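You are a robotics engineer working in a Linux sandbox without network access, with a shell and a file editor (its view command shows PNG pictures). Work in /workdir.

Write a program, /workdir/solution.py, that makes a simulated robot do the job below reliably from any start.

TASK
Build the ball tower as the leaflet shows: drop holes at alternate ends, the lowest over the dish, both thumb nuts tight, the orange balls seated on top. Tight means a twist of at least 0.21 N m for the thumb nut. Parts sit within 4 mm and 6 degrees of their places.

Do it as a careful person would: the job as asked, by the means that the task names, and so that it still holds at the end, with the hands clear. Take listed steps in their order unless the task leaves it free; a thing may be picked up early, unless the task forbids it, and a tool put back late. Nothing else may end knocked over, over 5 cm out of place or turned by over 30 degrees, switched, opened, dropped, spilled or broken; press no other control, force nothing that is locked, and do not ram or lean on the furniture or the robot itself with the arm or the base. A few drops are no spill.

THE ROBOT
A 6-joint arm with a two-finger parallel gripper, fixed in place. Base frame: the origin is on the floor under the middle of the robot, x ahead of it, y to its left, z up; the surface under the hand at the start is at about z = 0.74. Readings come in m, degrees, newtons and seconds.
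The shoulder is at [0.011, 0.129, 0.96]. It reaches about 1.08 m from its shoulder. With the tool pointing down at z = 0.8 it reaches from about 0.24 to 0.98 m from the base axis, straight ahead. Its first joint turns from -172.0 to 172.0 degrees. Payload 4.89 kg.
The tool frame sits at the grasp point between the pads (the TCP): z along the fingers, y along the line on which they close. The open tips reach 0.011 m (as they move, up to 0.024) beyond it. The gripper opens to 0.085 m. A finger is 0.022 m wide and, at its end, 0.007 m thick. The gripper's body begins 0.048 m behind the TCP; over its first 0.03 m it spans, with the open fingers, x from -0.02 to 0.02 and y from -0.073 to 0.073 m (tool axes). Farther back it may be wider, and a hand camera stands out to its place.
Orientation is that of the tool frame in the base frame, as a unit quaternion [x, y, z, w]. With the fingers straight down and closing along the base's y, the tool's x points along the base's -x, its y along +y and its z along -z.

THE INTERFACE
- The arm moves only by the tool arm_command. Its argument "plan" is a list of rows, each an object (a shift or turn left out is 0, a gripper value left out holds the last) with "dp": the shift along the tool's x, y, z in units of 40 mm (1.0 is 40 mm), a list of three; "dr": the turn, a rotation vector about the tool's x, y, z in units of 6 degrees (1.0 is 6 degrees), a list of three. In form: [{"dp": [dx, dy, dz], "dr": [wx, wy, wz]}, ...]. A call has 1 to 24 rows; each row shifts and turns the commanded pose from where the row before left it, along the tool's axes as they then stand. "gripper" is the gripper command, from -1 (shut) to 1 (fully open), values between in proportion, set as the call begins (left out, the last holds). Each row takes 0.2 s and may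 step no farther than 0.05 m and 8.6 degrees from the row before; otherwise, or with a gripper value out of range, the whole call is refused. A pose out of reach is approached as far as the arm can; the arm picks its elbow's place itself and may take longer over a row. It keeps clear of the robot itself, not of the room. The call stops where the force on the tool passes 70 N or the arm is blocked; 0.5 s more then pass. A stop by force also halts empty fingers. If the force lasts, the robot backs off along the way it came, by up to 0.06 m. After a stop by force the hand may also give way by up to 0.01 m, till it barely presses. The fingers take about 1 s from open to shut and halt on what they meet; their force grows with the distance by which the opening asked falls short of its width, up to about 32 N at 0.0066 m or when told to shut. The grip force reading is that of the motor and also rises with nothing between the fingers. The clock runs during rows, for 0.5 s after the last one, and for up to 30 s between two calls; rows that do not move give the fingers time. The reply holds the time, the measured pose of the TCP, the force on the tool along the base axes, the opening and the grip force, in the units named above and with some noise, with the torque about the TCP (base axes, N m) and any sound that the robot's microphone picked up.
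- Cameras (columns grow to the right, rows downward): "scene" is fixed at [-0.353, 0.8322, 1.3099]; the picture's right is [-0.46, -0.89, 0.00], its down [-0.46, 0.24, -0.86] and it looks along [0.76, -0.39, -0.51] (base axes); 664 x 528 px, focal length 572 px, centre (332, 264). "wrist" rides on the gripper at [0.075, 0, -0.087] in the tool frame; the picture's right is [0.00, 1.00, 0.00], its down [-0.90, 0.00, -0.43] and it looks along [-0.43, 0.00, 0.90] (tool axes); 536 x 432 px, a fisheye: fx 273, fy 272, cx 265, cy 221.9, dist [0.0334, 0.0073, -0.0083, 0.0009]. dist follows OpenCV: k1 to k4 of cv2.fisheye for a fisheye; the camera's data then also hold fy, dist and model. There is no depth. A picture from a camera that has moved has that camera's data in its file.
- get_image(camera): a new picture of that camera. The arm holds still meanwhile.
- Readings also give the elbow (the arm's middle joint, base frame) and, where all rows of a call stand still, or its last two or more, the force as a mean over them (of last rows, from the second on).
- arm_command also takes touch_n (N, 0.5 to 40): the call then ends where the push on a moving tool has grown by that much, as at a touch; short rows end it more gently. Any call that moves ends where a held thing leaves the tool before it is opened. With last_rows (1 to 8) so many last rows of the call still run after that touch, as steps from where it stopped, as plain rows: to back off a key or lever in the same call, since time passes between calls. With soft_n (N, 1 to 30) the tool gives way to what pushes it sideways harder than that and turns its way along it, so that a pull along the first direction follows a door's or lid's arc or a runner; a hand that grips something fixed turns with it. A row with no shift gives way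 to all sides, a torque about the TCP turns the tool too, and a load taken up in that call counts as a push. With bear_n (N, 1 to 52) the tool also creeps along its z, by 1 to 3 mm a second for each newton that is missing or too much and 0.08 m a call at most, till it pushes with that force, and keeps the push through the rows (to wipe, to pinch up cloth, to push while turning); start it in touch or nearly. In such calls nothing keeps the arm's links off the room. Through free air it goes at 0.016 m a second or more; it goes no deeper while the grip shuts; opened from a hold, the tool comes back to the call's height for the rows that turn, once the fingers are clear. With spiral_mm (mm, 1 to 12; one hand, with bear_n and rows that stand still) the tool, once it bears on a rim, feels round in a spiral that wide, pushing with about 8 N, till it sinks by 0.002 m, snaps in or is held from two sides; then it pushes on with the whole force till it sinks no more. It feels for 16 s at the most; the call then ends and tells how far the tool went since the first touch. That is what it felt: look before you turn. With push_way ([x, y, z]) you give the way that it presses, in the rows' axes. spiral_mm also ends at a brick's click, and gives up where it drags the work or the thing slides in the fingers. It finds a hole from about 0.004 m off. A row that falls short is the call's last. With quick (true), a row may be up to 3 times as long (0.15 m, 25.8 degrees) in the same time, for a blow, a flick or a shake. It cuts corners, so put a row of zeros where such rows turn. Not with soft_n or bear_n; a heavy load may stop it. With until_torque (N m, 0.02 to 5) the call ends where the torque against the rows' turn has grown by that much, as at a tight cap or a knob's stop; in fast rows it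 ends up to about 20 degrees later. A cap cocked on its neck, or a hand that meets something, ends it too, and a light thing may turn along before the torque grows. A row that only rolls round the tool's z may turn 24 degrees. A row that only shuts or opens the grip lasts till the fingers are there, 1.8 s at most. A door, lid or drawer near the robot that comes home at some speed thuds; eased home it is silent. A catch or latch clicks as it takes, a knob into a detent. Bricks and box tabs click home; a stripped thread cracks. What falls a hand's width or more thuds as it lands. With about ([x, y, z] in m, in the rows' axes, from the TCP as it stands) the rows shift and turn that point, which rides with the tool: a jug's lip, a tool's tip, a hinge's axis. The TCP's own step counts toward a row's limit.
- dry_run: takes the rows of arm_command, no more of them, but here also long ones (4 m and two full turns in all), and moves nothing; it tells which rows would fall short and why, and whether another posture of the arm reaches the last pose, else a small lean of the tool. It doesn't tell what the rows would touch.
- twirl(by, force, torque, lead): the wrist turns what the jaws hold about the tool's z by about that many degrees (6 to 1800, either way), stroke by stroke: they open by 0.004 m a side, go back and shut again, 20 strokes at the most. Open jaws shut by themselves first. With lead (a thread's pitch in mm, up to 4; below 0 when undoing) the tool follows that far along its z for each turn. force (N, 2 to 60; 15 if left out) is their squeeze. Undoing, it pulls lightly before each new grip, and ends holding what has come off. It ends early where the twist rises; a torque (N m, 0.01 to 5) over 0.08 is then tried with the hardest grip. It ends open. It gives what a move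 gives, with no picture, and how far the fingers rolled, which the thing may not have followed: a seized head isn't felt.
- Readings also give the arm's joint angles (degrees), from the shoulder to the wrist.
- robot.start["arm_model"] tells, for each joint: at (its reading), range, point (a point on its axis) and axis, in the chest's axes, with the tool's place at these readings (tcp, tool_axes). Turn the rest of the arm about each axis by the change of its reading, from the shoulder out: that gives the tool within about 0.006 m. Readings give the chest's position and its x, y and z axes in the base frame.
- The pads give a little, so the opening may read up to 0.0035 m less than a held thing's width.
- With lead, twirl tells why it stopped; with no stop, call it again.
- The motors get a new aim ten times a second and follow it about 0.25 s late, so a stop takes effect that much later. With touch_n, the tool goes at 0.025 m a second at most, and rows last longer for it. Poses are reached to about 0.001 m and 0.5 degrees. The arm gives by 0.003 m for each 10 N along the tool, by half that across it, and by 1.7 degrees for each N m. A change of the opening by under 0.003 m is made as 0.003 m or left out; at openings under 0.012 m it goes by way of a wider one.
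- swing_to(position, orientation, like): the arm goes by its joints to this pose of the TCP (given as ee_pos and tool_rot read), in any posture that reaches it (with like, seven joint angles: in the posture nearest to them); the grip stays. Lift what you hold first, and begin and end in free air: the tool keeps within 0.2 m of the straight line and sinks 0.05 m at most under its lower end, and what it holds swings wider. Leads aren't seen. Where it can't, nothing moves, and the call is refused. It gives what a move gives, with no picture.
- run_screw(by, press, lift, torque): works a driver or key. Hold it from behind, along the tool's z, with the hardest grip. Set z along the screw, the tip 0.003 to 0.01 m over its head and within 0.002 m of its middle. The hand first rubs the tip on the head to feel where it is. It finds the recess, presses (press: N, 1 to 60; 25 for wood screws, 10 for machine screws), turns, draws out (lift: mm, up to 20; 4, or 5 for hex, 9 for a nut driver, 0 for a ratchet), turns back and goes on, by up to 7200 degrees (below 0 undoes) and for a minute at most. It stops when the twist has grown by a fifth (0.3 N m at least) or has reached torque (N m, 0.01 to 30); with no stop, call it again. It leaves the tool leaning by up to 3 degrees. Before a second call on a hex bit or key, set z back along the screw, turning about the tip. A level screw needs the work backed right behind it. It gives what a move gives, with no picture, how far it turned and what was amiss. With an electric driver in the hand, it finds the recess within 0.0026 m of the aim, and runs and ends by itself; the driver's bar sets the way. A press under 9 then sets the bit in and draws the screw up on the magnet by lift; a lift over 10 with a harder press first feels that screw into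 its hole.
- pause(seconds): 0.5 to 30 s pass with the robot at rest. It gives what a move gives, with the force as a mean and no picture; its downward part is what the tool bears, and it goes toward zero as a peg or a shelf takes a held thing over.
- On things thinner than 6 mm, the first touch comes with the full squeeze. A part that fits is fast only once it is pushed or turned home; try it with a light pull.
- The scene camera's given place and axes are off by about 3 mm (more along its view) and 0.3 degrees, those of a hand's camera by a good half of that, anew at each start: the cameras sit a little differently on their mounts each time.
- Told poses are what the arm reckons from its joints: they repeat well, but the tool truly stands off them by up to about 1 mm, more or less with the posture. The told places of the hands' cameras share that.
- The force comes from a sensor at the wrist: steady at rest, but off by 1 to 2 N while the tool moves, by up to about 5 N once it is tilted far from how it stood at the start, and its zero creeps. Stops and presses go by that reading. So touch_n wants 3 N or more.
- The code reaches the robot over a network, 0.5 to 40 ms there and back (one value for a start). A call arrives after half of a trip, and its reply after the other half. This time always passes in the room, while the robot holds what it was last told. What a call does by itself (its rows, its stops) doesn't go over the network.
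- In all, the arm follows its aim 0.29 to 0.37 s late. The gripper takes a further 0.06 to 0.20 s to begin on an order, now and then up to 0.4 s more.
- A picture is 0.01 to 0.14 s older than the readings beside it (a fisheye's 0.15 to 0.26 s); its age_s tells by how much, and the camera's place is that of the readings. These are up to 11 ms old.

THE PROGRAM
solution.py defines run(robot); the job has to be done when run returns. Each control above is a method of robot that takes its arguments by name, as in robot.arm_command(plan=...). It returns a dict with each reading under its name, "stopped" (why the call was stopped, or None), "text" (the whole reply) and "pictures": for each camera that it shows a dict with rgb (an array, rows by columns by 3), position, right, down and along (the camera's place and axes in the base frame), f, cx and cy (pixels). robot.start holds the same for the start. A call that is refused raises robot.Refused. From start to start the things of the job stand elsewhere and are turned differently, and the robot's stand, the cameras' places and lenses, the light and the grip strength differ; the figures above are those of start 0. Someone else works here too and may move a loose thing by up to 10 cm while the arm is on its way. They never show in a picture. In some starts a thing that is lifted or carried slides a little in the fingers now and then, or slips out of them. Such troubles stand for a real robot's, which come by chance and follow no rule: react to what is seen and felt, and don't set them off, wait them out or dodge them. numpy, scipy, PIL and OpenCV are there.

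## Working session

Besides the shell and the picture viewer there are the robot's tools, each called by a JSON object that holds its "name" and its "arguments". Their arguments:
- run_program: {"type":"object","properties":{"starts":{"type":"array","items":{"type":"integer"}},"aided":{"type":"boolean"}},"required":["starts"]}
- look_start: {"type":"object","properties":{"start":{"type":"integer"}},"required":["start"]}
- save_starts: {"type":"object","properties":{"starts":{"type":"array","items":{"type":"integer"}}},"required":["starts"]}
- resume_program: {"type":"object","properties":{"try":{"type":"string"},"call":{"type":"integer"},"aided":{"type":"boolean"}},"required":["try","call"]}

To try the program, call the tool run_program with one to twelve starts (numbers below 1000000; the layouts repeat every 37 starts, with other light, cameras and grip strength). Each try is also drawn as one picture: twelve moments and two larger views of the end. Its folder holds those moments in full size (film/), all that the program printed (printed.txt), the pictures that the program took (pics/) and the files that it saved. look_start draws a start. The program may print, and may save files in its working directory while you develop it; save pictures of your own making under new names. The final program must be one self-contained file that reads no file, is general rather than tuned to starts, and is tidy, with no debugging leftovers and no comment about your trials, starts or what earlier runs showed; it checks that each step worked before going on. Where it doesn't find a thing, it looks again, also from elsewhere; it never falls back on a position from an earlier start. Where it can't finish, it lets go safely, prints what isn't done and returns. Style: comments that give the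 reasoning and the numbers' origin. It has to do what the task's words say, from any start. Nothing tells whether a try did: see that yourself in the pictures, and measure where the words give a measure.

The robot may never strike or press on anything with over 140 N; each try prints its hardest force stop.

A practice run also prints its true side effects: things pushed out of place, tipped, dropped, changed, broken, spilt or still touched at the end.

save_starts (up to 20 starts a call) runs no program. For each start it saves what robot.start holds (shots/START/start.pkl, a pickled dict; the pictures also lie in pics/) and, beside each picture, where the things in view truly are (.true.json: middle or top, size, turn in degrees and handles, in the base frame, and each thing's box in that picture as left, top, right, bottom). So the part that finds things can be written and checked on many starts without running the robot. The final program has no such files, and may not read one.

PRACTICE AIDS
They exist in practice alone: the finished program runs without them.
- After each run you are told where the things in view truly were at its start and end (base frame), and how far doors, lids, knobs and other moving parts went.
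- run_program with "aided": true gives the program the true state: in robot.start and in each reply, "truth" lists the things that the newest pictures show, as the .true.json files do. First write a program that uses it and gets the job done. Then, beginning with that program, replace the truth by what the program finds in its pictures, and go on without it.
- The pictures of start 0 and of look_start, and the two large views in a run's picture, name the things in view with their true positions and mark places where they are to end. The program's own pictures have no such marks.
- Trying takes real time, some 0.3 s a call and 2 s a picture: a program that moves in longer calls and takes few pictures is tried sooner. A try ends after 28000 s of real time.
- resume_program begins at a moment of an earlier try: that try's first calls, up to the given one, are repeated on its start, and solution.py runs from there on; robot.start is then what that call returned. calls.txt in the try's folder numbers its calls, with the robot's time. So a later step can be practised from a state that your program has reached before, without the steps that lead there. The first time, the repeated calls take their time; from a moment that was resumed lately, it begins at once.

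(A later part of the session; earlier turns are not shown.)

```bash
cd /workdir && cat src/e_bench.py
```

```text
# --------------------------------------------------------------------------------------
# What lies where, and how the hand can get at it
# --------------------------------------------------------------------------------------

class Bench:
    """The base with what is built on it, the loose things, and a map of the other clutter."""

    def __init__(self, kin):
        self.kin, self.base, self.things = kin, None, []
        self.map = self.room_map = self.table_spots = None
        self.failed_grips, self.false_finds = [], []

    def note_clutter(self, views):
        """Whatever is not plain grey table and not a known thing counts as clutter."""
        self.map = top = TopView(views, TABLE + 0.008, 0.002)
        _, saturation, value = cv2.split(cv2.cvtColor(top.colour / top.table_colour(), cv2.COLOR_RGB2HSV))
        blocked = ndimage.binary_opening((np.abs(top.edges) > 0.7) | (saturation > 0.14) | (value > 1.5) | (value < 0.3))
        cells = np.argwhere(blocked)
        # Thin marks a little way from a known thing are its shadow's edge.
        reach = np.where(ndimage.binary_opening(blocked, iterations=3)[blocked], 0.014, 0.035)
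        for part in [self.base] + self.things:
            blocked[tuple(cells[part.solid().distance(top.place(cells)) < reach].T)] = False
        self.room_map = ndimage.distance_transform_edt(np.pad(~blocked[1:-1, 1:-1], 1)) * top.cell
        # Between the places where the kit lies there is sure to be table.
        leaflets = sorted((part for part in self.things if part.kind == "leaflet"), key=lambda part: np.linalg.norm(part.origin - self.base.origin))
        ends = [part.at(x * (part.kind in BOXES), 0, 0) for part in [self.base] + self.things for x in (-0.09, 0.09) if part not in leaflets[1:]]
        inside = np.zeros(blocked.shape, np.uint8)
        cv2.fillConvexPoly(inside, cv2.convexHull(top.index(np.array(ends))[:, ::-1].copy()), 1)
        self.table_spots = top.place(7 * np.argwhere(inside[::7, ::7])) * [1, 1, 0] + TABLE * UP

    def room(self, points):
        """Distance over the table from these points to the nearest clutter."""
        index = np.clip(self.map.index(points), 0, np.array(self.room_map.shape) - 1)
        return self.room_map[index[..., 0], index[..., 1]]

    def solids(self, but=None):
        return [part.solid() for part in self.things if part is not but] + (self.base.solids() if self.base else [])

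    def margin(self, points, solids):
        """Distance over the table from these points to anything at all."""
        low = points * [1, 1, 0] + (TABLE + 0.005) * UP
        return np.minimum.reduce([self.room(points)] + [solid.distance(low) for solid in solids])

    def free_spots(self, part, tilt=0.0):
        """Copies of a part that rest on bare table, no two alike; first those that are roomy, handy and near the part."""
        long = part.kind in BOXES
        yaws = np.arange(0, 180, 15) if long else np.zeros(1)
        along = np.linspace(-0.11, 0.11, 9)[:, None, None] * heading(yaws) * long
        margins = self.margin(self.table_spots[:, None, None] + along, self.solids(but=part)).min(1)
        # One that is put down on an edge needs room to tip over.
        margins -= part.band[0] / 2 + 0.012 * bool(tilt)
        roomy = 0.06 if tilt else 0.03
        radii = np.hypot(*(self.table_spots - self.kin.origin).T[:2])
        by_tower, way = (np.hypot(*(self.table_spots - other.centre).T[:2]) for other in (self.base, part))
        costs = np.maximum(0, np.abs(radii - 0.6) - 0.12) + np.maximum(0, 0.25 - by_tower) + 0.6 * way
        costs = costs[:, None] / 0.1 + np.maximum(0, roomy - margins) / 0.008
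        costs[margins < 0.008] = np.inf
        while np.isfinite(costs.min()):
            i, j = np.unravel_index(np.argmin(costs), costs.shape)
            near = np.linalg.norm(self.table_spots - self.table_spots[i], axis=1) < 0.04
            costs[np.ix_(near, np.abs(wrap(2 * (yaws - yaws[j]))) < 50)] = np.inf
            for flip in (0, 180)[:1 + long]:
                yield resting(part.kind, self.table_spots[i], yaws[j] + flip, tilt, name=part.name)

    def trouble(self, points, frames, gap, rise, solids):
        """For each hand pose, how tight it is to come down to it by rise: 0 is roomy, inf impossible."""
        balls = hand_balls(gap)
        centres = points[:, None] + np.einsum("nij,mj->nmi", frames, balls[:, :3])
        # The clutter is up to about 30 mm high.
        gaps = np.maximum(self.room(centres), centres[..., 2] - TABLE - 0.03) - balls[:, 3]
        # Where a finger tip would meet the table first, the part is let go that much above it.
        drop = np.maximum(0, TABLE - np.min(centres[..., 2] - balls[:, 3], 1))
        cost, ups = np.where(drop < 0.003, 0.0, np.inf), way_up(frames)
        for height in np.linspace(0, rise, 4):
            alive = np.flatnonzero(np.isfinite(cost))
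            q = self.kin.joints(points[alive] + height * ups[alive], frames[alive])
            reached = ~np.isnan(q[:, 0])
            cost[alive[~reached]] = np.inf
            alive, q = alive[reached], q[reached]
            hand, arm = clearance(self.kin, q, balls, solids)
            tight = 4 * np.maximum(0, 1 - hand / 0.008) ** 2 + 8 * np.maximum(0, 1 - arm / 0.025) ** 2
            # Stay off the last joint's stops and the stretched elbow, to leave room for corrections.
            tight += np.abs(q[:, 5]) / 400 + np.maximum(0, np.abs(q[:, 5]) - 150) / 15 + np.maximum(0, 22 - q[:, 2]) / 7
            cost[alive] = np.where((hand > 0.001) & (arm > 0.003), np.maximum(cost[alive], tight), np.inf)
        return cost + np.clip(1 - gaps.min(1) / 0.008, 0, 2) + drop / 0.001

    def best_pose(self, held, targets, gap, rise, but=None):
        """The target that is the least trouble to put the held part at, and that trouble."""
        costs = self.trouble(*hand_poses(held, targets), gap, rise, self.solids(but))
        return targets[np.argmin(costs)], costs.min()


class Grip:
    """A way to hold a part: the hand's pose, its opening on the way down, and the width held."""

    def __init__(self, part, spot, frame, width, bite, opening, cost=0.0):
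        self.part, self.frame, self.width, self.opening, self.cost = part, frame, width, opening, cost
        # The finger tips reach 5 mm past the spot, but their lowest corner, open or shut,
        # stays bite above what the part rests on.
        corners = np.array([(x, y * (gap / 2 + 0.007), tip_reach(gap))
                            for x in (-0.011, 0.011) for y in (-1, 1) for gap in (width, opening)])
        self.point = spot - (tip_reach(width) - 0.005) * frame[:, 2]
        too_deep = max(0, part.floor + bite - self.point[2] - np.min(corners @ frame[2]))
        # Leaning pads reach lowest with a corner, so that is brought toward the spot of a lying part.
        slope, up = frame[2, 0], way_up(frame)
        aside = slope * min(0.011, too_deep / max(slope ** 2, 1e-9)) * part.lying
        self.point += aside * frame[:, 0] + (too_deep - aside * slope) / up[2] * up
        self.held = part.in_tool(self.point, frame)
        self.spot = (spot - part.origin) @ part.frame

    def is_like(self, other):
        return np.hypot(*(self.point - other.point)[:2]) < 0.012 and abs(self.frame[:, 1] @ other.frame[:, 1]) > 0.85


# How far above a part's underside the finger tips stay. On a spacer that clears the tray's
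# pegs; on funnel and ball it clears the top bar once they are seated.
BITE = {"spacer": 0.012, "nut": 0.002, "dish": 0.003, "funnel": 0.013, "ball": 0.0045, "ramp": 0.002, "bar": 0.012,
        "base": 0.004}


def firm_grips(part):
    """Grips with the pads flat on the part's sides, so that it stays just as it lay."""
    if part.lying:
        return []
    leans = [0] if part.kind == "nut" else [0, 6, -6, 12, -12, 18, -18, 24, -24, 32, -32, 40, -40, 48, -48]
    if part.kind in ROUND:
        width = 2 * ROUND[part.kind][0]
        ways = [(azimuth, 0.0) for azimuth in range(0, 360, 15)]
    else:
        # Long parts are carried by their middle. The base is only dragged, so an end will do.
        offsets = (0, 0.11, -0.11) if part.kind == "base" else (-0.02, -0.035, -0.05, 0, 0.02, 0.035)
        width = BOXES[part.kind][1]
        ways = [(part.yaw + flip, sign * offset) for flip, sign in ((0, 1), (180, -1)) for offset in offsets]
    # The deeper a spacer sits in the fingers, the farther it may slide in them.
    bites = [BITE[part.kind]] + [0.003] * int(part.kind == "spacer" and part.floor < TABLE + 0.002)
    return [Grip(part, part.at(offset, 0, 0), hand_frame(azimuth, lean), width, bite, min(width + play, OPEN),
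                 abs(lean) / 12 + min(abs(offset) / 0.03, 2) + (play < 0.01) + bite / 0.01)
            for azimuth, offset in ways for lean in leans for play in (0.016, 0.007) for bite in bites]


def round_grips(part, tilt):
    """Grips across the band of a round part that is to be put down at this tilt. To stand it up, the hand
    leans by half the change toward the end that is to be the top, and then as far the other way."""
    axis, change = part.frame[:, 2], abs(part.tilt - tilt)
    ends = [part] + [resting("spacer", part.centre, bearing(-axis), 90, part.floor)] * part.rolled
    azimuths = range(0, 360, 15) if abs(axis[2]) > 0.996 else (bearing(axis), bearing(-axis))
    width, bite = part.band[0], 0.0015 if part.lying else BITE[part.kind]
    # A spacer is taken nearer its top. The camera is in the way of leaning far to its side.
    return [Grip(end, end.at(0, 0, (end.band[2] + 0.003 * part.rolled) * part.lying), hand_frame(azimuth, lean), width, bite,
                 width + play, abs(abs(lean + change / 13) - change / 2) / 15 + (play < 0.01))
            for end in ends for azimuth in azimuths for play in (0.016, 0.007)
            for lean in (-65, -58, -52, -45, -38, -30, -20, -10, 0, 10, 20, 26, 32, 38, 45, 52)]


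def rough_grips(part):
    """Grips from any side, between its outermost points, on a round part that has rolled up against something."""
    rims = part.at(np.vstack([arc(z * UP, radius, 36)[:, :3] for radius, z in PROFILES[part.kind]]))
    grips = []
    for azimuth in range(0, 360, 15):
        along = rims @ heading(azimuth + 90)
        first, last = rims[along < along.min() + 0.001].mean(0), rims[along > along.max() - 0.001].mean(0)
        askew = np.degrees(np.arccos(min(1, unit(last - first) @ heading(azimuth + 90))))
        middle = np.append((first + last)[:2] / 2, min(first[2], last[2]))
        # It may turn in the fingers till they hold it where it is thinnest.
        grips += [Grip(part, middle + offset * heading(azimuth), hand_frame(azimuth, lean), min(part.height, part.band[0]), 0.0015,
                       round(np.ptp(along) + 0.01, 3), 4 + askew / 10 + abs(offset) / 0.005 + abs(lean) / 20)
                  for lean in (0, 20, -20, 40, -40) for offset in (0, 0.005, -0.005, 0.009, -0.009)]
    return grips


def long_grips(part, leans, offsets):
    """Grips across a long part however it lies, with the hand tipped sideways if need be."""
    width, thickness, height = part.band
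    grips = []
    for flip, lean, side in itertools.product((0, 180), leans, range(-48, 49, 3)):
        frame = hand_frame(part.yaw + flip, lean, side)
        up, near = way_up(frame), np.sign(way_up(frame) @ part.frame[:, 1])
        across, upward = np.abs([frame[:, 1], up] @ part.frame)[:, 1:]

        def pinch(places, middle, size, axis=0, bite=0.001, play=0.006, sink=0.008):
            """Adds grips at these places along the part, on a piece of its cross-section, along one of that piece's axes."""
            span, corner = across @ size, (upward[1 - axis] * size[1 - axis] - upward[axis] * size[axis]) / 2
            # More askew than the piece's diagonal and 9 degrees for friction, the pads may roll it out.
            rolls = bearing([across[axis], across[1 - axis]]) > bearing([size[axis], size[1 - axis]]) + 9
            for x in places if across[axis] > 0.65 else ():
                grip = Grip(part, part.at(x, *middle) - sink * up, frame, min(span, size[axis]), bite, span + play)
                # How far the tips get past the lower of the two upper corners.
                past = corner - (grip.point + tip_reach(span) * frame[:, 2] - part.at(x, *middle)) @ up + 0.008 * abs(frame[2, 0])
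                grip.cost = abs(lean) / 20 + abs(side) / 6 + abs(x) / 0.04 + max(0, 0.006 - past) / 0.001 + 10 * (1 - across[axis] + rolls)
                grips.extend([grip] * int(past > 0.002))

        pinch(offsets, (0, height), (width, thickness))
        if across[1] > 0.9:
            # One on its side is taken by its upper edge, so that the lower finger clears the table when it is tipped over.
            pinch(offsets, (near * (width / 2 - 0.008), height), (0.016, thickness), axis=1, bite=0.018)
        # Where the upper finger cannot get past, it goes into the ramp's channel or the bar's big hole, and the two take the wall.
        elif part.kind == "ramp" and not part.lying and abs(side) > 6 and abs(lean) < 20:
            pinch((0, 0.03, 0.05), (near * 0.01375, 0.011), (0.0065, 0.008))
        elif part.kind == "bar" and not part.lying and abs(side) > 6 and abs(lean) < 35:
            # A leaning finger only fits into the hole with a corner.
            pinch((FUNNEL_X,), (near * 0.016, height), (0.004, thickness), play=0.015, sink=0.008 - 0.0004 * abs(lean))
    return grips


def loose_grips(part, tilt):
    """Grips that are only good for putting a part down elsewhere, at this tilt."""
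    if part.kind in ROUND:
        return round_grips(part, tilt) + (rough_grips(part) if abs(part.tilt - tilt) < 5 else [])
    return long_grips(part, range(-50, 51, 10), (0, 0.03, -0.03, 0.06, -0.06, 0.09, -0.09))


def end_grips(part):
    """Grips on a long part's end, with the fingers pointing in along it."""
    return [grip for grip in long_grips(part, (-58, -52, -45, -38, 38, 45, 52), (0.09, -0.09))
            if grip.spot[0] * (grip.frame[:, 2] @ part.frame[:, 0]) < 0]


def swing(held, spot):
    """Hand poses that bring a long part, held by one end and standing steeply on the other, down to a spot.
    On the way the hand comes upright, and the part turns between the pads."""
    pads = np.array([0, 0, 0.017])
    end = np.sign((pads - held.origin) @ held.frame[:, 0])
    foot, axis = spot.at(-end * BOXES[spot.kind][0] / 2, 0, 0), -end * spot.frame[:, 1]
    point, frame = hand_pose(held, spot.moved(np.append(0 * UP, 75 * axis), foot))
    t = np.linspace(0, 1, 36)[:, None]
    frames = frame @ turn(t * turn_between(frame, hand_frame(bearing(np.cross(frame[:, 1], -UP)))))
    # It ends 12 mm short of the table; the rest goes by touch.
    return foot + turn(-72 * t * axis) @ (point + frame @ pads - foot) - frames @ pads, frames


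def hand_poses(held, targets):
    """Where the hand has to be for the held part to be at each target."""
    frames = np.array([target.frame @ held.frame.T for target in targets])
    return np.array([target.origin for target in targets]) - frames @ held.origin, frames


def hand_pose(held, target):
    return [table[0] for table in hand_poses(held, [target])]


def turned_ways(target):
    """A round part is as well placed however it is turned about the upright."""
    if target.kind not in ROUND:
        return [target]
    return [target.moved(np.array([0, 0, 0, 0, 0, yaw])) for yaw in range(0, 360, 15)]


def choose_grip(bench, part, grips, place_cost):
    """The least troublesome grip, counting what place_cost makes of it; None if none will do."""
    costs = np.array([grip.cost + 3.0 * sum(grip.is_like(other) for other in bench.failed_grips) for grip in grips])
    for opening in {grip.opening for grip in grips}:
        some = [i for i, grip in enumerate(grips) if grip.opening == opening]
        costs[some] += bench.trouble(np.array([grips[i].point for i in some]), np.array([grips[i].frame for i in some]),
                                     opening, HOVER, bench.solids(but=part))
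    best, least = None, np.inf
    for i in np.argsort(costs)[:250]:
        if costs[i] < least:
            total = costs[i] + place_cost(grips[i].held, grips[i].opening)
            if total < least:
                best, least = grips[i], total
    return best
```

```bash
cd /workdir && cat src/f_work.py
```

```text
# --------------------------------------------------------------------------------------
# Looking, travelling, picking up and putting down
# --------------------------------------------------------------------------------------

class Worker:
    """The arm, its camera and what is known of the bench."""

    def __init__(self, robot):
        self.robot, self.arm = robot, Arm(robot)
        self.kin, self.bench = self.arm.kin, Bench(self.arm.kin)
        self.mount = Mount(robot.start["pictures"]["wrist"], self.arm.p, self.arm.frame)
        self.held = self.grip = None        # the part in the fingers, in the tool's frame, and how

    def look(self):
        picture = self.robot.get_image(camera="wrist")["pictures"]["wrist"]
        return View(picture, self.arm.p, self.arm.gap, self.mount)

    def bulk(self, gap=None):
        """Balls that cover what the hand holds, and the hand while it goes from its opening to this one."""
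        change = 0 if gap is None else gap - self.arm.gap
        balls = [ball for part_way in np.linspace(0, change, int(abs(change) / 0.02 + 1.9)) for ball in hand_balls(self.arm.gap + part_way)]
        if self.held and self.held.kind in ROUND:
            radius, height = ROUND[self.held.kind]
            balls.append([*self.held.centre, np.hypot(radius, height / 2)])
        elif self.held:
            balls += [[*self.held.at(x, 0, self.held.height / 2), 0.021] for x in np.linspace(-0.108, 0.108, 11)]
        return np.array(balls)

    def check_hold(self):
        """The pads give by up to 3.5 mm; fingers that are closer than that hold nothing."""
        if self.held and self.arm.gap < max(self.grip.width - 0.0045, self.grip.width / 2):
            name, self.held = self.held.name, None
            say(self, 'LOST at', self.arm.p, end=' ')
            raise Mishap("the %s is not in the fingers" % name)

    def move(self, point, frame=None, **options):
        """In a straight line. False if it ended at a touch."""
        arrived = self.arm.line(point, frame, **options)
        if self.held and not arrived:
            self.arm.wait(2)
        self.check_hold()
        return arrived

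    def follow(self, path, **options):
        """Along a path in free air. False if the arm could not reach its end."""
        arrived, why = self.arm.through(path, **options), self.arm.stopped
        if why:
            self.arm.wait(2)
            self.check_hold()
            raise Mishap("the arm was " + why)
        return arrived

    def carry_low(self, point, frame):
        """Carries the held part just above the things on the table, to a pose or to a roomy place near it.

        Should it slip out there, it lands gently. A round one would roll on, so it is carried slowly.
        """
        arm, bench = self.arm, self.bench
        balls, solids, ends = self.bulk(), bench.solids(), np.array([arm.q, self.kin.joints(point, frame)[0]])
        middle, length = frame @ self.held.centre, frame @ self.held.frame[:, 0] * (self.held.kind in BOXES)
        spots = np.vstack([bench.table_spots - middle, arm.p]) * [1, 1, 0] + arm.p[2] * UP
        under = spots + middle + np.linspace(-0.11, 0.11, 5)[:, None, None] * length
        costs = (np.linalg.norm((spots - point)[:, :2], axis=1) + 0.2 * np.linalg.norm(spots - arm.p, axis=1)
                 + 2 * np.maximum(0, 0.04 - bench.margin(under, solids).min(0))
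                 + 3 * np.maximum(0, 0.08 - bench.margin(under, [bench.base.solid()]).min(0)))
        goals = [point] * int(point[2] < TRAVEL - 0.15)
        while len(goals) < 25 and costs.min() < costs[-1] - 0.02:
            goals.append(spots[np.argmin(costs)])
            costs[:-1][np.linalg.norm(spots[:-1] - goals[-1], axis=1) < 0.035] = np.inf
        for goal in goals:
            for path in level_paths(self.kin, arm.p, arm.frame, goal, frame):
                # The clutter's height is not known for sure, so the way does not lead over it.
                points, frames = self.kin.pose(path)
                centres = points[:, None] + np.einsum("nij,mj->nmi", frames, balls[:, :3])
                room = np.min(bench.room(centres) - balls[:, 3] + np.maximum(0, centres[..., 2] - TABLE - 0.1), 1)
                if (room.min() >= min(0, room[0]) and is_clear(self.kin, path, balls, solids, ends)
                        and route(self.kin, path[-1], ends[1], balls, solids)):
                    say(self, 'low', round(1000 * np.linalg.norm(goal - arm.p)), round(1000 * np.hypot(*(goal - point)[:2])), end=' ')
                    return self.follow(path, step=0.012 if self.held.kind in ROUND else 0.03)

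    def travel(self, point, frame, gap=None, still=3):
        """To a pose by a clear way. False if there is none."""
        arm, goal = self.arm, self.kin.joints(point, frame)[0]
        if np.isnan(goal[0]):
            return False
        if self.held and arm.p[2] < TRAVEL - 0.15:
            self.carry_low(point, frame)
        stops = route(self.kin, arm.q, goal, self.bulk(gap), self.bench.solids())
        arrived = bool(stops) and all(self.follow(joint_line(arm.q, q), still=still * (q is goal), gap=gap) for q in stops
                                      if q is goal or min(np.abs(q - other).max() for other in (goal, arm.q)) > 1)
        self.check_hold()
        return arrived

    def go(self, point, frame, **options):
        if not self.travel(point, frame, **options):
            raise Mishap("there is no clear way to %s" % np.round(point, 2))

    def view_from(self, point, frame):
        """A list with the picture from this pose, or an empty one if the hand cannot get there."""
        gap = None if self.held else OPEN
        roomy = np.min(clearance(self.kin, self.kin.joints(point, frame), self.bulk(gap), self.bench.solids())) > 0.012
        if not (roomy and self.travel(point, frame, gap=gap)):
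            return []
        view = self.look()
        return [view.without(self.held.carried(view.tcp, view.frame).solid()) if self.held else view]

    def view_over(self, radius, azimuth):
        return self.view_from(self.kin.at(radius, azimuth, TRAVEL), hand_frame(azimuth + 180))

    def sweep(self, rings):
        """Pictures from above, on arcs round the robot that face where the scene camera is aimed."""
        scene = self.robot.start["pictures"]["scene"]
        middle = self.kin.polar(scene["position"] + scene["along"] * (0.85 - scene["position"][2]) / scene["along"][2])[1]
        return [view for radius, azimuths in rings for azimuth in middle + np.array(azimuths)
                for view in self.view_over(radius, azimuth)]

    def views_about(self, part, distances, tips=(0,)):
        """Pictures of a part from its four sides, each from the first of these distances that will do.
        To get near a part that is far off, the hand is tipped to point outward."""
        outward, views = self.kin.polar(part.centre)[1], []
        in_the_way = [self.bench.base.stack_solid()] * (part.kind != "base")
        for azimuth in sorted(part.yaw + np.arange(4) * 90, key=lambda azimuth: wrap(azimuth - 180 - outward)):
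            frames = [turn(-tip * heading(outward + 90)) @ hand_frame(azimuth) for tip in tips]
            poses = [(part.centre - frame @ [0.02, 0, distance], frame) for distance in distances for frame in frames]
            tries = (self.view_from(point, frame) for point, frame in poses
                     if len(in_sight(part.centre[None], point + frame @ self.mount.place, in_the_way)))
            views += next(filter(None, tries), [])
        return views

    def views_of_base(self):
        return self.views_about(self.bench.base, (0.274, 0.3))

    def views_round(self, point):
        """Three pictures of the table about a point."""
        radius, azimuth = self.kin.polar(point)
        radius = np.clip(radius, 0.42, 0.8)
        places = [(radius, azimuth - 4 / radius), (radius - 0.1, azimuth), (radius, azimuth + 4 / radius)]
        return [view for place in places for view in self.view_over(*place)]

    def survey(self):
        """Finds the kit, and on the way how the camera really sits on the hand."""
        bench = self.bench
        self.move([*self.arm.p[:2], TRAVEL])
        views = []
        for rings in SWEEPS:
            views += self.sweep(rings)
            # Till the mount is known, two views do not agree, so each thing is fitted in one.
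            large = find({"leaflet": 2, "base": 1, "board": 1, "ramp": 4, "bar": 1}, views, [], agreeing=1)
            if {"base", "leaflet"} <= {part.kind for part in large}:
                break
        if not any(part.kind == "base" for part in large):
            raise Failed("the tower's base is nowhere to be seen")
        bench.base = Tower(next(part for part in large if part.kind == "base"))
        bench.things = [part for part in large if part.kind != "base"]
        rolled = self.views_of_base()
        calibrate([(part, steepest(views, part.centre, 4) + steepest(rolled, part.centre, 4))
                   for part in large if part.kind != "leaflet"], self.mount)
        views += rolled
        bench.base = fit(bench.base, steepest(views, bench.base.centre, 4))
        bench.things = find({**KIT, "base": 0, "leaflet": 2, "board": 1}, views, [bench.base])
        bench.note_clutter(views)

    def find_base(self):
        """Looks for the base where it was, else about that place, else all over the bench. Gives the pictures."""
        bench = self.bench
        views = self.views_of_base()
        for look_further in (lambda: [], lambda: self.views_round(bench.base.origin), lambda: self.sweep(SWEEPS[0])):
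            views += look_further()
            tower = find_tower(bench.base, views) if views else None
            say(self, 'tower', tower and (tower.match, (tower.origin - bench.base.origin) * 1000), end=' ')
            if tower and tower.match > 0.5:
                bench.base = tower
                return views
        raise Failed("the tower's base is nowhere to be seen")

    def inspect(self, guess):
        """The fallen part that this is taken for, as it shows from close by; None if it is no such part."""
        if any(np.linalg.norm(guess.centre - other.centre) < 0.02 and guess.match < other.match + 0.15
               for other in self.bench.false_finds if other.kind == guess.kind):
            return None
        views = self.views_about(guess, (0.08, 0.13, 0.2, 0.3)[guess.kind in BOXES:], (0, 15, 30, 45))
        if not views:
            return None
        part = identify(guess, views)
        if part.match < 0.5 and (guess.rolled or part.rolled):
            part = fit_streak(guess if guess.rolled else part, views)
        say(self, 'inspect', guess.name, guess.centre * 1000, round(guess.tilt), guess.match, len(views), '->', part and (part.centre * 1000, round(part.tilt), round(part.match, 2)))
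        # White things and balls show their outlines the least well.
        if part.match > (0.2 if part.rolled else 0.31 if part.kind in ("dish", "funnel", "ball") else 0.4):
            return part
        if self.bench.room(guess.centre) < 0.012:
            self.bench.false_finds.append(guess)
        return None

    def review(self, views):
        """Forgets the parts that these pictures show to be gone, and looks for all that are missing."""
        bench, base = self.bench, self.bench.base
        past_tower = [view.without(base.stack_solid()) for view in views]
        for part in list(bench.things):
            seen_in = [view for view in steepest(past_tower, part.centre) if unit(view.eye - part.centre)[2] > 0.85]
            if part.kind in KIT and len(seen_in) == 3 and refit(part, seen_in).match < 0.35:
                say(self, 'gone', part.name, refit(part, seen_in).match)
                bench.things.remove(part)
        # What is not on the table may have fallen onto the base or onto another part.
        for on_top, kind in itertools.product((False, True), KIT if views else ()):
            known = bench.things + base.parts() + [base]
            missing = KIT[kind] - sum(part.kind == kind for part in known)
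            if missing > 0 and (kind in ROUND or not on_top):
                supports = [part for part in known if on_top and part.kind in KIT and part.kind in BOXES and not part.lying]
                finds = find({kind: missing + 2}, views if on_top else past_tower, known, supports=supports, fallen=True)
                # One on a rod is not loose, and what lies amid the clutter is most likely part of that.
                finds = [part for part in finds if min(rod.distance(part.centre) for rod in base.solids()[:2]) > 0]
                finds.sort(key=lambda part: bench.room(part.centre) < 0.006)
                say(self, 'missing', kind, missing, [(p.centre * 1000, round(p.tilt), round(p.match, 2), round(bench.room(p.centre) * 1000)) for p in finds])
                bench.things += itertools.islice(filter(None, map(self.inspect, finds)), missing)

    def loose(self, name):
        """The loose parts of this name; if none is known, the bench is searched."""
        for rings in [None] + SWEEPS:
            if rings:
                self.review(self.sweep(rings))
            parts = [part for part in self.bench.things if part.name == name]
            if parts:
                return parts
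        raise Failed("no %s is to be seen" % name)

    def fit_held(self, view, just_taken=False, caught=False):
        """Measures how the part sits in the fingers now: it may have slid down, or swung about the pads."""
        rest = self.held.carried(view.tcp, view.frame)
        pads, closing, up = view.tcp + 0.015 * view.frame[:, 2], view.frame[:, 1], way_up(view.frame)
        axes = np.array([np.cross(closing, up), closing, up])

        # A small part that was taken upright hangs in balance, so it only swings when it is pushed.
        small = rest.kind in ROUND
        swings = caught or not small or self.grip.part.lying

        def fitted(guess, across, down):
            turns = [[1.0], [3.0 if swings else 0.5], [0.5]] * axes
            return fit(guess, [view], block_diag([[across], [0.001], [down]] * axes, turns), pivot=pads)

        # One picture does not tell how far off a small part is. Just taken, it may sit a little beside
        # where it was thought to; any more than that, and any later change, is a slide.
        best = fitted(rest, 0.002, 0.0001)
        if not (small and just_taken and best.match > 0.6 and np.linalg.norm(best.centre - rest.centre) < 0.0018):
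            best = fitted(rest, *((0.0001, 0.004) if small else (0.005, 0.0015)))
        if just_taken and not small and best.match < 0.68:
            # Its sides match as well if it was pushed along its length while the hand came down.
            for shift in np.linspace(-0.1, 0.1, 26):
                other = fitted(rest.moved(np.append(shift * rest.frame[:, 0], 0 * UP)), 0.005, 0.0015)
                best = other if other.match > best.match + 0.08 else best
        if best.match < 0.6:
            # A part that was gripped askew may also have turned square to the pads.
            face = rest.frame[:, 2 if small else 1 + np.argmin(np.abs(closing @ rest.frame)[1:])]
            skew = np.degrees(np.arcsin(face @ closing)) * unit(np.cross(closing, face))
            squares = (0, 1) if 3 < np.linalg.norm(skew) < 45 else (0,)
            angles = (0, 6, -6, 13, -13, 21, -21) + (29, -29, 37, -37) * caught if swings else (0,)
            for square, sink, swung in itertools.product(squares, (0, 0.004, 0.008, 0.013, -0.006, -0.013), angles):
                guess = rest.moved(np.append(-sink * up, swung * closing + square * skew), pads)
                other = fitted(guess, 0.0005 if small else 0.005, 0.003)
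                best = other if other.match > best.match + 0.08 else best
        say(self, 'held', best.match, (best.centre - rest.centre) @ view.frame * 1000, turn_between(rest.frame, best.frame) @ self.held.frame.T, end=' ')
        self.held = best.in_tool(view.tcp, view.frame)
        return best

    def take(self, part, grip):
        """Picks a part up and lifts it clear of the table."""
        arm, up = self.arm, way_up(grip.frame)
        self.bench.failed_grips.append(grip)        # till it has proved good
        self.go(grip.point + HOVER * up, grip.frame, gap=grip.opening)
        views = [self.look()]
        seen = refit(grip.part, views)
        if part.rolled and seen.match < 0.5:
            # Seen aslant, a lying spacer has no gleam, only a faint outline.
            seen = fit(grip.part, views)
        self.bench.things.remove(part)
        say(self, 'take', part.name, round(part.tilt), np.degrees(np.arcsin(grip.frame[2, :2])).round(), seen.match, (seen.centre - part.centre)[:2] * 1000, end=' ')
        if seen.match < (0.2 if part.rolled else 0.3 if part.lying else 0.4):
            raise Mishap("the %s is not where it was" % part.name)
        point, frame = hand_pose(grip.held, seen)
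        if not self.move(point, frame, step=0.005, touch_n=7) and arm.p[2] > point[2] + 0.002:
            raise Mishap("the fingers came down on something beside the %s" % part.name)
        # Asked for 10 mm less than the width, the fingers press with their full force.
        arm.wait(4, gap=max(0, grip.width - 0.01))
        self.grip, self.held = grip, seen.in_tool(arm.p, arm.frame)
        self.held.origin[1] -= self.held.at(grip.spot)[1]
        say(self, 'gap', arm.gap * 1000, arm.reply['grasp_force'], end=' ')
        self.move(point + HOVER * np.append(up[:2], 1), step=0.012, still=3)
        self.bench.failed_grips.pop()
        self.fit_held(self.look(), just_taken=True)

    def let_go(self, rise):
        self.held = None
        self.arm.wait(4, gap=self.grip.opening)
        self.move(self.arm.p + rise * way_up(self.arm.frame), step=0.015, still=3)

    def touch_down(self, point, frame):
        """Brings the held part down on the table, which it should meet with the hand at this pose."""
        arm, bench = self.arm, self.bench
        self.go(point + HOVER * way_up(frame), frame)
        self.move(point + 0.015 * UP, frame, step=0.008, touch_n=7)
        self.move(point - 0.006 * UP, frame, step=0.004, touch_n=4)
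        say(self, 'put', (arm.p[2] - point[2]) * 1000)
        if arm.p[2] > point[2] + 0.009:
            bench.table_spots = bench.table_spots[np.hypot(*(bench.table_spots - point).T[:2]) > 0.06]
            raise Mishap("something is in the way of putting the %s down" % self.held.name)

    def put_down(self, spots):
        """Puts the held part on the table, at one of these spots."""
        spot, _ = self.bench.best_pose(self.held, spots, self.grip.opening, HOVER)
        self.touch_down(*hand_pose(self.held, spot))
        self.let_go(HOVER)
        if spot.lying:
            self.review(self.views_round(spot.centre))
        else:
            self.bench.things.append(spot)

    def turn_over(self, part, spots):
        """Turns a long part that lies on its back end over end, onto one of these spots. False if there is no room."""
        arm, bench = self.arm, self.bench

        def troubles(held, gap):
            ways = [swing(held, spot) for spot in spots]
            return [bench.trouble(points[::7], frames[::7], gap, HOVER, bench.solids(but=part)).max() for points, frames in ways]

        grip = choose_grip(bench, part, end_grips(part), lambda held, gap: min(troubles(held, gap), default=np.inf))
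        if grip:
            self.take(part, grip)
            spot = spots[np.argmin(troubles(self.held, grip.opening))]
            points, frames = swing(self.held, spot)
            self.touch_down(points[0], frames[0])
            arm.follow(points[1:] + np.linspace(1, 0, len(points) - 1)[:, None] * (arm.p - points[0]), frames[1:])
            say(self, 'swung', arm.stopped, arm.force, arm.gap * 1000, end=' ')
            self.move(arm.p - 0.035 * UP, step=0.004, touch_n=7)
            say(self, (arm.p[2] - points[-1, 2]) * 1000)
            self.let_go(HOVER)
            self.review(self.views_round(spot.centre))
        return grip is not None

    def bring_near(self, parts, grip_for):
        """Stands one of these parts on a spot where grip_for finds a grip for it.

        Where the hand cannot turn a lying one that far, or it is too hemmed in, it is first put down halfway:
        a round part on its side, a long one on an edge from which it tips flat. The bar would not stay
        on its legs that way, so it is tipped onto its back.
        """
        bench = self.bench
        for halfway, part in itertools.product((False, True), parts):
            on_back = part.kind in BOXES and abs(part.tilt) > 135
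            tilts = (180,) if on_back else {"ramp": (45, -45), "bar": (135, -135)}.get(part.kind, (min(part.tilt, 90),)) * part.lying
            tilts = tilts if halfway else (0,)
            usable = (spot for tilt in tilts for spot in itertools.islice(bench.free_spots(part, tilt), 8 if halfway else 40)
                      if halfway or grip_for(spot))
            spots = [way for spot in itertools.islice(usable, 4 if part.kind in ROUND else 16) for way in turned_ways(spot)]
            if on_back and not halfway:
                if self.turn_over(part, spots):
                    return
            elif spots:
                grip = choose_grip(bench, part, loose_grips(part, spots[0].tilt),
                                   lambda held, gap: bench.best_pose(held, spots, gap, HOVER, but=part)[1])
                if grip:
                    self.take(part, grip)
                    self.put_down(spots)
                    return
        raise Failed("the %s lies where the hand cannot get at it" % parts[0].name)
```

```bash
cd /workdir && cat src/g_build.py src/z_run.py
```

```text
# --------------------------------------------------------------------------------------
# The steps of the leaflet
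# --------------------------------------------------------------------------------------

def leaflet_places():
    """Where each part belongs, in the base's own frame and in the leaflet's order."""
    level = BOXES["base"][2]
    places = [Part("dish", [DROP_X, 0, level])]
    for count, name in enumerate(RAMPS):
        places += [Part("spacer", [x, 0, level]) for x in (-ROD_X, ROD_X)]
        level += ROUND["spacer"][1]
        places.append(Part("ramp", [0, 0, level], turn([0, 0, 180 * count]), name))
        level += BOXES["ramp"][2]
    places.append(Part("bar", [0, 0, level]))
    level += BOXES["bar"][2]
    places += [Part("nut", [x, 0, level]) for x in (-ROD_X, ROD_X)]
    places += [Part("ball", [x, 0, level - 0.004]) for x in SEATS_X]
    return places + [Part("funnel", [FUNNEL_X, 0, level - 0.008])]


# How well a part's outline has to match for it to count as in its place.
SEEN = {"dish": 0.5, "spacer": 0.36, "ramp": 0.5, "bar": 0.5, "nut": 0.36, "ball": 0.4, "funnel": 0.52}


def raised(place, height):
    """The same place, with the part's underside at this height above the floor."""
    return Part(place.kind, [*place.origin[:2], height - TABLE], place.frame, place.name)


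class Builder(Worker):
    """Builds the tower. Places are parts given in the base's own frame, so they follow the base."""

    def target(self, place):
        return place.carried(self.bench.base.origin, self.bench.base.frame)

    def pose(self, place, up=0.0):
        """Where the hand has to be for the held part to be so far above its place."""
        point, frame = hand_pose(self.held, self.target(place))
        return point + up * UP, frame

    def height_over(self, place):
        return self.arm.p[2] - self.pose(place)[0][2]

    def fetch(self, place, rise):
        """Takes a part for this place. Gives the place, turned to suit the arm."""
        bench, targets = self.bench, turned_ways(self.target(place))

        def grip_for(part):
            return choose_grip(bench, part, firm_grips(part), lambda held, gap: bench.best_pose(held, targets, gap, rise)[1])

        for _ in range(7):
            parts = sorted(self.loose(place.name), key=lambda part: (part.lying, self.kin.polar(part.origin)[0]))
            # One that has fallen onto the tower would be built in under the next level.
            parts = [part for part in parts if floor_under(part.centre, [bench.base]) > TABLE] or parts
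            for part in parts:
                grip = grip_for(part)
                if grip:
                    self.take(part, grip)
                    target, trouble = bench.best_pose(self.held, targets, grip.opening, rise)
                    if trouble == np.inf and np.linalg.norm(self.held.centre - grip.held.centre) > 0.005:
                        raise Mishap("the %s sits badly in the fingers" % part.name)
                    return target.in_tool(bench.base.origin, bench.base.frame)
            self.bring_near(parts, grip_for)
        raise Failed("the %s cannot be gripped so that it can be built in" % place.name)

    def sight(self, place, up):
        """Measures the held part and the tower in the same pictures, so that the camera's errors cancel."""
        views = []
        # A long part would hide the rods, so it is held to one side of them and then to the other.
        for aside in (0.045, -0.045) if place.kind in BOXES else (0,):
            point, frame = self.pose(place, up)
            # The picture ends 0.13 m from the tool's axis, and the rod on the camera's side has to be well within it.
            farthest = max((self.bench.base.at(x, 0, ROD_TOP - TABLE) - point) @ frame[:, 0] for x in (-ROD_X, ROD_X))
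            ahead = max(0, farthest - 0.11) * (place.kind in BOXES)
            if self.travel(point + aside * frame[:, 1] + ahead * np.cross(UP, frame[:, 1]), frame):
                view = self.look()
                views.append(view.without(self.fit_held(view).solid()))
        if not views:
            raise Mishap("there is no clear way to the tower with the %s" % place.name)
        base = fit(self.bench.base, views)
        say(self, 'sight', base.match, (base.origin - self.bench.base.origin)[:2] * 1000, end=' ')
        if base.match < 0.47:
            raise Mishap("the base is not where it was")
        if place.kind in ("spacer", "ramp", "bar", "nut"):
            base.rods_only = True
            base = fit(base, views, ON_TABLE * [[0.03], [0.03], [0.01]], (2.5, 1.5, 1.5))
            say(self, base.match, end=' ')
            base.rods_only = False
        self.bench.base = base

    def settle(self, point, frame):
        """Puts the hand within 0.35 mm of a pose, or as near as it will go.

        The arm steps on a grid of 1 mm and 0.5 degrees. A short detour with the tool
        turned shifts that grid, so each return ends with another error.
        """
        arm = self.arm
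        self.move(point, frame, step=0.011, still=2)
        for count in range(8):
            twist = turn_between(frame, arm.frame)[2] * (self.held.kind in BOXES)
            if np.hypot(*(arm.p - point)[:2]) + ROD_X * abs(np.radians(twist)) < 0.00035 + 0.00004 * count:
                break
            first, second = turn(3 * heading(137 * count)), turn(3 * heading(137 * count + 90))
            arm.follow([point + 0.012 * UP, point + 0.012 * UP, point + 0.003 * UP, point],
                       [first @ frame, second @ frame, frame, frame], still=2)
        self.check_hold()
        say(self, 'settle', count, (arm.p - point)[:2] * 1000, twist, end=' ')

    def wriggle(self, down):
        """Presses the part down a little while its holes are drawn round and across the rods."""
        arm, steps = self.arm, np.arange(1, 17)
        points = arm.p + 0.001 * heading(45 * steps) * (steps < 16)[:, None] - down * np.minimum(1, steps / 8)[:, None] * UP
        twists = 0.5 * np.sin(np.radians(112.5 * steps)) * (self.held.kind in BOXES)
        arm.follow(points, turn(twists[:, None] * UP) @ arm.frame, still=2)
        self.check_hold()

    def ease(self, free_force):
        """Steps away from whatever presses on the part's side. The holes have 1 mm of play."""
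        for _ in range(4):
            push = (self.arm.force - free_force) * [1, 1, 0]
            if np.linalg.norm(push) < 1.2:
                break
            self.move(self.arm.p + 0.001 * unit(push), still=3)
            say(self, 'ease', self.arm.force - free_force, end=' ')

    def lift_level(self):
        """Lifts the part 3 mm off what it has caught on, and gives the height of that.

        Caught at one end, a part swings in the fingers, so it is levelled about its higher end.
        """
        arm = self.arm
        arm.wait(2)
        held = self.fit_held(self.look(), caught=True)
        caught = held.at(np.copysign(ROD_X, held.frame[2, 0]) * (held.kind in BOXES), 0, 0)
        spin = turn(np.degrees(np.cross(held.frame[:, 2], UP)))
        self.move(caught + spin @ (arm.p - caught) + 0.003 * UP, spin @ arm.frame, step=0.004, still=3)
        say(self, 'level', np.degrees(np.cross(held.frame[:, 2], UP)), (caught[2] - ROD_TOP) * 1000, end=' ')
        return caught[2]

    def has_swung(self):
        """Whether the part has turned in the fingers by over a degree. That takes too little force to be felt."""
        before = self.held
        self.fit_held(self.look(), caught=True)
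        swung, self.held = np.linalg.norm(turn_between(before.frame, self.held.frame)) > 1, before
        return swung

    def work_down(self, place, mouth):
        """Lowers a part to its place, and frees it where it catches. False if it will not go in."""
        arm, seat = self.arm, self.target(place).origin[2]
        line, frame, free_force = arm.p, arm.frame, arm.force
        # Ledges are passed wriggling. Long parts always catch on the step below the thread, so it is one.
        ledges, catches = [THREAD_END] * (place.kind in BOXES), 0
        # With only one end on its rod, a long part would wedge at about 3 degrees. So it is checked well before that.
        check = gate = [mouth - 0.0035] * (place.kind in BOXES)
        while catches < 7:
            # Rows drift by the error of the tool's axes, so the way is taken in stages of 40 mm.
            height = seat + self.height_over(place)
            ahead = [ledge + 0.002 for ledge in ledges if height - 0.04 < ledge < height - 0.001]
            goal = max(ahead + check + [height - 0.04, seat - 0.003])
            arrived = self.move([*line[:2], arm.p[2] + goal - height], frame, step=0.004, touch_n=6, still=3)
            say(self, '\n   down', self.height_over(place) * 1000, arm.force - free_force, arrived, end=' ')
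            if self.height_over(place) < 0.003:
                return True
            if arrived and np.hypot(*(arm.force - free_force)[:2]) > 1.2:
                self.ease(free_force)
                line = arm.p
            # Under more than a light load the rods only sway along with a wriggle.
            for _ in range(2 if goal in ahead and arrived else 0):
                if (arm.force - free_force)[2] < 4:
                    self.wriggle(0.002)
            caught = not arrived or (arm.force - free_force)[2] > 4
            if goal in check and not caught:
                caught, check = self.has_swung(), []
            if caught:
                catches += 1
                if self.lift_level() > mouth - 0.005:
                    if mouth in ledges:
                        break
                    ledges, check = ledges + [mouth], gate
                # After each swing the hand has to lean more, till in the end it would meet a rod on the way down.
                _, trouble = self.bench.best_pose(self.held, [self.target(place)], self.grip.opening, mouth - seat)
                if place.kind in BOXES and trouble == np.inf:
                    raise Mishap("the %s has swung too far in the fingers" % place.name)
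                self.ease(free_force)
                line, frame = arm.p, arm.frame
        return False

    def thread(self, place, mouth=ROD_TOP):
        """Brings the held part down over the rods, or into a hole whose mouth is at this height."""
        arm, over = self.arm, raised(place, mouth)
        for offset in SEARCH:
            self.sight(over, 0.034)
            point, frame = self.pose(over, 0.005)
            self.settle(point + offset @ [np.cross(UP, frame[:, 1]), frame[:, 1]], frame)
            if self.work_down(place, mouth):
                return
            self.move([*arm.p[:2], point[2] + 0.03], step=0.005)
        raise Mishap("the %s does not go in" % place.name)

    def add_threaded(self, place):
        """A spacer, ramp or bar."""
        if place.kind == "spacer":
            # The palm would meet the rod's top, so a spacer slides the rest of the way by itself.
            place = raised(place, ROD_TOP - 0.062)
        rise = ROD_TOP - self.target(place).origin[2] + 0.025
        self.thread(self.fetch(place, rise))
        self.let_go(rise)

    def add_funnel(self, place):
        self.thread(self.fetch(place, 0.045), TABLE + self.bench.base.stack)
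        self.let_go(0.045)

    def add_loose(self, place):
        """The dish or a ball: lowered till it rests."""
        rise = max(0.04, ROD_TOP + 0.02 - self.target(place).origin[2])
        place = self.fetch(place, rise)
        self.sight(place, rise)
        self.move(*self.pose(place, 0.016), step=0.005, touch_n=7, still=2)
        self.move(*self.pose(place, -0.006), step=0.002, touch_n=3.5, still=2)
        say(self, 'rest', self.height_over(place) * 1000)
        self.let_go(rise)

    def add_nut(self, place):
        """The nut slides over the rod's tip down to the thread, and is twirled from there."""
        arm = self.arm
        self.thread(self.fetch(raised(place, THREAD_START), 0.018))
        # The pads centre the nut one way; the other way it is where it was last seen in them.
        nut = Part("nut", [*(arm.p + self.held.centre[0] * arm.frame[:, 0])[:2], THREAD_START])
        self.held = None
        arm.wait(3, gap=self.grip.opening)
        self.tighten(place, nut)

    def tighten(self, place, nut):
        """Twirls a nut that is on its rod till it is tight. The open fingers are round it or above it."""
        arm = self.arm
        # Twirling turns about the tool's axis, so that has to be the rod's.
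        grip = Grip(nut, nut.origin, hand_frame(bearing(arm.frame[:, 0])), self.grip.width, 0.005, self.grip.opening)
        self.move(grip.point, grip.frame, step=0.005, touch_n=7, still=2)
        seated = grip.point[2] + self.target(place).origin[2] - nut.origin[2]
        # The pads slip at about 0.3 N m, so the last tries ask for little more than is needed.
        for torque in (0.26, 0.26, 0.26, 0.26, 0.235, 0.22, 0.215):
            lead = np.clip((arm.p[2] - seated) * 1000 / 3, 0.01, PITCH)
            arm.note(self.robot.twirl(by=1080, force=30, torque=torque, lead=float(lead)))
            say(self, '\n  twirl', arm.reply["fingers rolled"], (arm.p[2] - seated) * 1000, arm.stopped, end=' ')
            if arm.stopped:
                break
        tight = "torque asked" in (arm.stopped or "")
        self.let_go(0.04)
        if not tight:
            raise Mishap("a thumb nut does not come tight")

    def finish_nut(self, place, views):
        """Tightens a nut that these pictures show on its rod. False if there is none."""
        heights = np.linspace(self.target(place).origin[2], THREAD_START, 4)
        nut = max((self.seen_at(raised(place, height), views) for height in heights), key=lambda nut: nut.match)
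        say(self, 'on rod', nut.match, nut.origin[2] * 1000)
        if nut.match < SEEN["nut"]:
            return False
        nut.origin[:2] = self.target(place).origin[:2]
        self.grip = choose_grip(self.bench, nut, firm_grips(nut), lambda held, gap: 0)
        if self.grip is None:
            raise Failed("the hand cannot get at a thumb nut on its rod")
        self.go(self.grip.point + 0.04 * UP, self.grip.frame, gap=self.grip.opening)
        self.tighten(place, nut)
        return self.is_seated(place, [self.look()])

    def seen_at(self, place, views):
        """The part of this place as the pictures show it. If it is not within 3.5 mm, it does not match."""
        target = self.target(place)
        target.shape = "nut on rod" if place.kind == "nut" else place.kind
        seen = fit(target, views)
        say(self, '%.2f/%.1f' % (seen.match, np.linalg.norm(seen.origin - target.origin) * 1000), end=' ')
        seen.match *= np.linalg.norm(seen.origin - target.origin) < 0.0035
        return seen

    def is_seated(self, place, views):
        """Whether any of these pictures shows the part in its place."""
        say(self, '\n SEATED', place.name, end=' ')
        seated = any(self.seen_at(place, [view]).match > SEEN[place.kind] for view in views)
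        say(self, '')
        return seated

    def add(self, place):
        {"spacer": self.add_threaded, "ramp": self.add_threaded, "bar": self.add_threaded,
         "nut": self.add_nut, "funnel": self.add_funnel}.get(place.kind, self.add_loose)(place)
        if not self.is_seated(place, [self.look()]):
            raise Mishap("the %s is not to be seen in its place" % place.name)

    def bring_base_in(self):
        """Nuts are twirled with the hand upright, which it cannot be beyond 0.865 m. So a base that
        stands too far off is drawn nearer, by less than the 5 cm that things may move."""
        arm, bench, base = self.arm, self.bench, self.bench.base

        def far_rod(tower):
            return max(self.kin.polar(tower.at(x, 0, 0))[0] for x in (-ROD_X, ROD_X))

        def margin(change):
            edges = np.vstack([base.moved(t * change).at(base_outline(UP)[:, :3]) for t in (0.5, 1)])
            return bench.margin(edges, [part.solid() for part in bench.things]).min()

        if far_rod(base) < 0.866 or base.built:
            return
        azimuth = self.kin.polar(base.origin)[1]
        changes = [np.append(-pull * heading(azimuth + skew), [0, 0, spin])
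                   for pull in (0.03, 0.037, 0.044) for skew in range(-40, 41, 10) for spin in range(-20, 21, 5)]
        change = min(changes, key=lambda change: far_rod(base.moved(change)) + abs(change[5]) / 1000
                     + 10 * max(0, 0.004 - margin(change)))
        say(self, 'base', change * [1000, 1000, 1, 1, 1, 1], margin(change), far_rod(base.moved(change)))
        goal = base.moved(change)
        others = [part.solid() for part in bench.things]
        grip = choose_grip(bench, base, firm_grips(base),
                           lambda held, gap: bench.trouble(*hand_poses(held, [goal]), gap, 0.12, others + goal.solids())[0])
        if grip is None:
            raise Failed("the base stands too far off, and the hand cannot get at it")
        self.go(grip.point + 0.12 * UP, grip.frame, gap=OPEN)
        bench.base = fit(base, [self.look()])
        point, frame = hand_pose(grip.held, bench.base)
        if bench.base.match < 0.4 or not self.move(point, frame, step=0.005, touch_n=7):
            raise Mishap("the base is not where it was")
        arm.wait(4, gap=grip.width - 0.007)
        self.move(*hand_pose(grip.held, goal), step=0.004, still=2)
        arm.wait(4, gap=OPEN)
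        self.move(arm.p + 0.12 * UP, step=0.015, still=3)
        bench.base = goal
        self.find_base()
        say(self, 'base', bench.base.match, (bench.base.origin - goal.origin) * 1000)

    def get_clear(self):
        """Straight up: off the rods, or away from the things on the table."""
        arm, base = self.arm, self.bench.base
        if not self.held:
            arm.wait(3, gap=max(arm.gap, self.grip.opening if self.grip else 0))
        by_tower = base and np.hypot(*(arm.p - base.origin)[:2]) < 0.14
        arm.line([*arm.p[:2], max(arm.p[2], ROD_TOP + 0.06 if by_tower else TABLE + 0.1)], step=0.01, still=2)

    def empty_hand(self):
        """Puts the held part down upright if that can be done, else as it was found."""
        if self.held:
            part = self.held.carried(self.arm.p, self.arm.frame)
            for tilt in (0, self.grip.part.tilt):
                spots = [way for spot in itertools.islice(self.bench.free_spots(part, tilt), 10) for way in turned_ways(spot)]
                if spots and self.bench.best_pose(self.held, spots, self.grip.opening, HOVER)[1] < np.inf:
                    return self.put_down(spots)
            raise Failed("there is no room to put the %s down" % part.name)

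    def recover(self, place):
        """Gets the hand clear and empty and looks at the bench anew. True if the part is in place after all."""
        bench, spot = self.bench, self.arm.p
        self.get_clear()
        if self.held:
            # The way down has to keep off the base, but the part may hide that from the camera.
            with contextlib.suppress(Failed):
                self.find_base()
            self.empty_hand()
        views = self.find_base()
        self.review(views + self.views_round(spot))
        bench.things = [part for part in bench.things if np.linalg.norm(part.origin - self.target(place).origin) > 0.004]
        if sum(part.kind == place.kind for part in bench.things + bench.base.built) == KIT[place.kind]:
            return False
        return self.finish_nut(place, views) if place.kind == "nut" else self.is_seated(place, views)

    def build_in(self, place):
        for attempt in range(8):
            try:
                if not (attempt and self.recover(place)):
                    self.bring_base_in()
                    self.add(place)
                self.bench.base.built.append(place)
                return
            except (Mishap, self.robot.Refused) as mishap:
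                print("Trying again, since %s." % mishap)
                say(self, "MISHAP")
        raise Failed("the %s could not be built in" % place.name)

    def missing(self):
        """The places of the leaflet that are still to be filled."""
        built = self.bench.base.built if self.bench.base else []
        return [place for place in leaflet_places() if not any(np.allclose(place.origin, done.origin) for done in built)]

    def build(self):
        for _ in range(3):
            for place in self.missing():
                self.build_in(place)
            # What only rests on top may have been brushed off since it was put there.
            views, base = self.find_base(), self.bench.base
            base.built = [place for place in base.built if place.kind not in ("ball", "funnel") or self.is_seated(place, views)]
            if not self.missing():
                return
        raise Failed("a part does not stay on top of the tower")

    def withdraw(self):
        """Puts down what is still in the fingers, and takes the hand up and away."""
        for _ in range(3):
            try:
                self.get_clear()
                self.empty_hand()
                self.go(self.kin.at(0.45, self.kin.polar(self.arm.p)[1], TRAVEL + 0.06), self.arm.frame)
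                return
            except (Failed, self.robot.Refused):
                continue


def run(robot):
    builder = Builder(robot)
    try:
        builder.survey()
        builder.build()
        outcome = "The tower is built."
    except Exception as reason:         # whatever the fault, the hand still has to let go and get clear
        outcome = "Stopped: %s. Not built in: %s." % (reason, ", ".join(place.name for place in builder.missing()))
    builder.withdraw()
    print(outcome)
```

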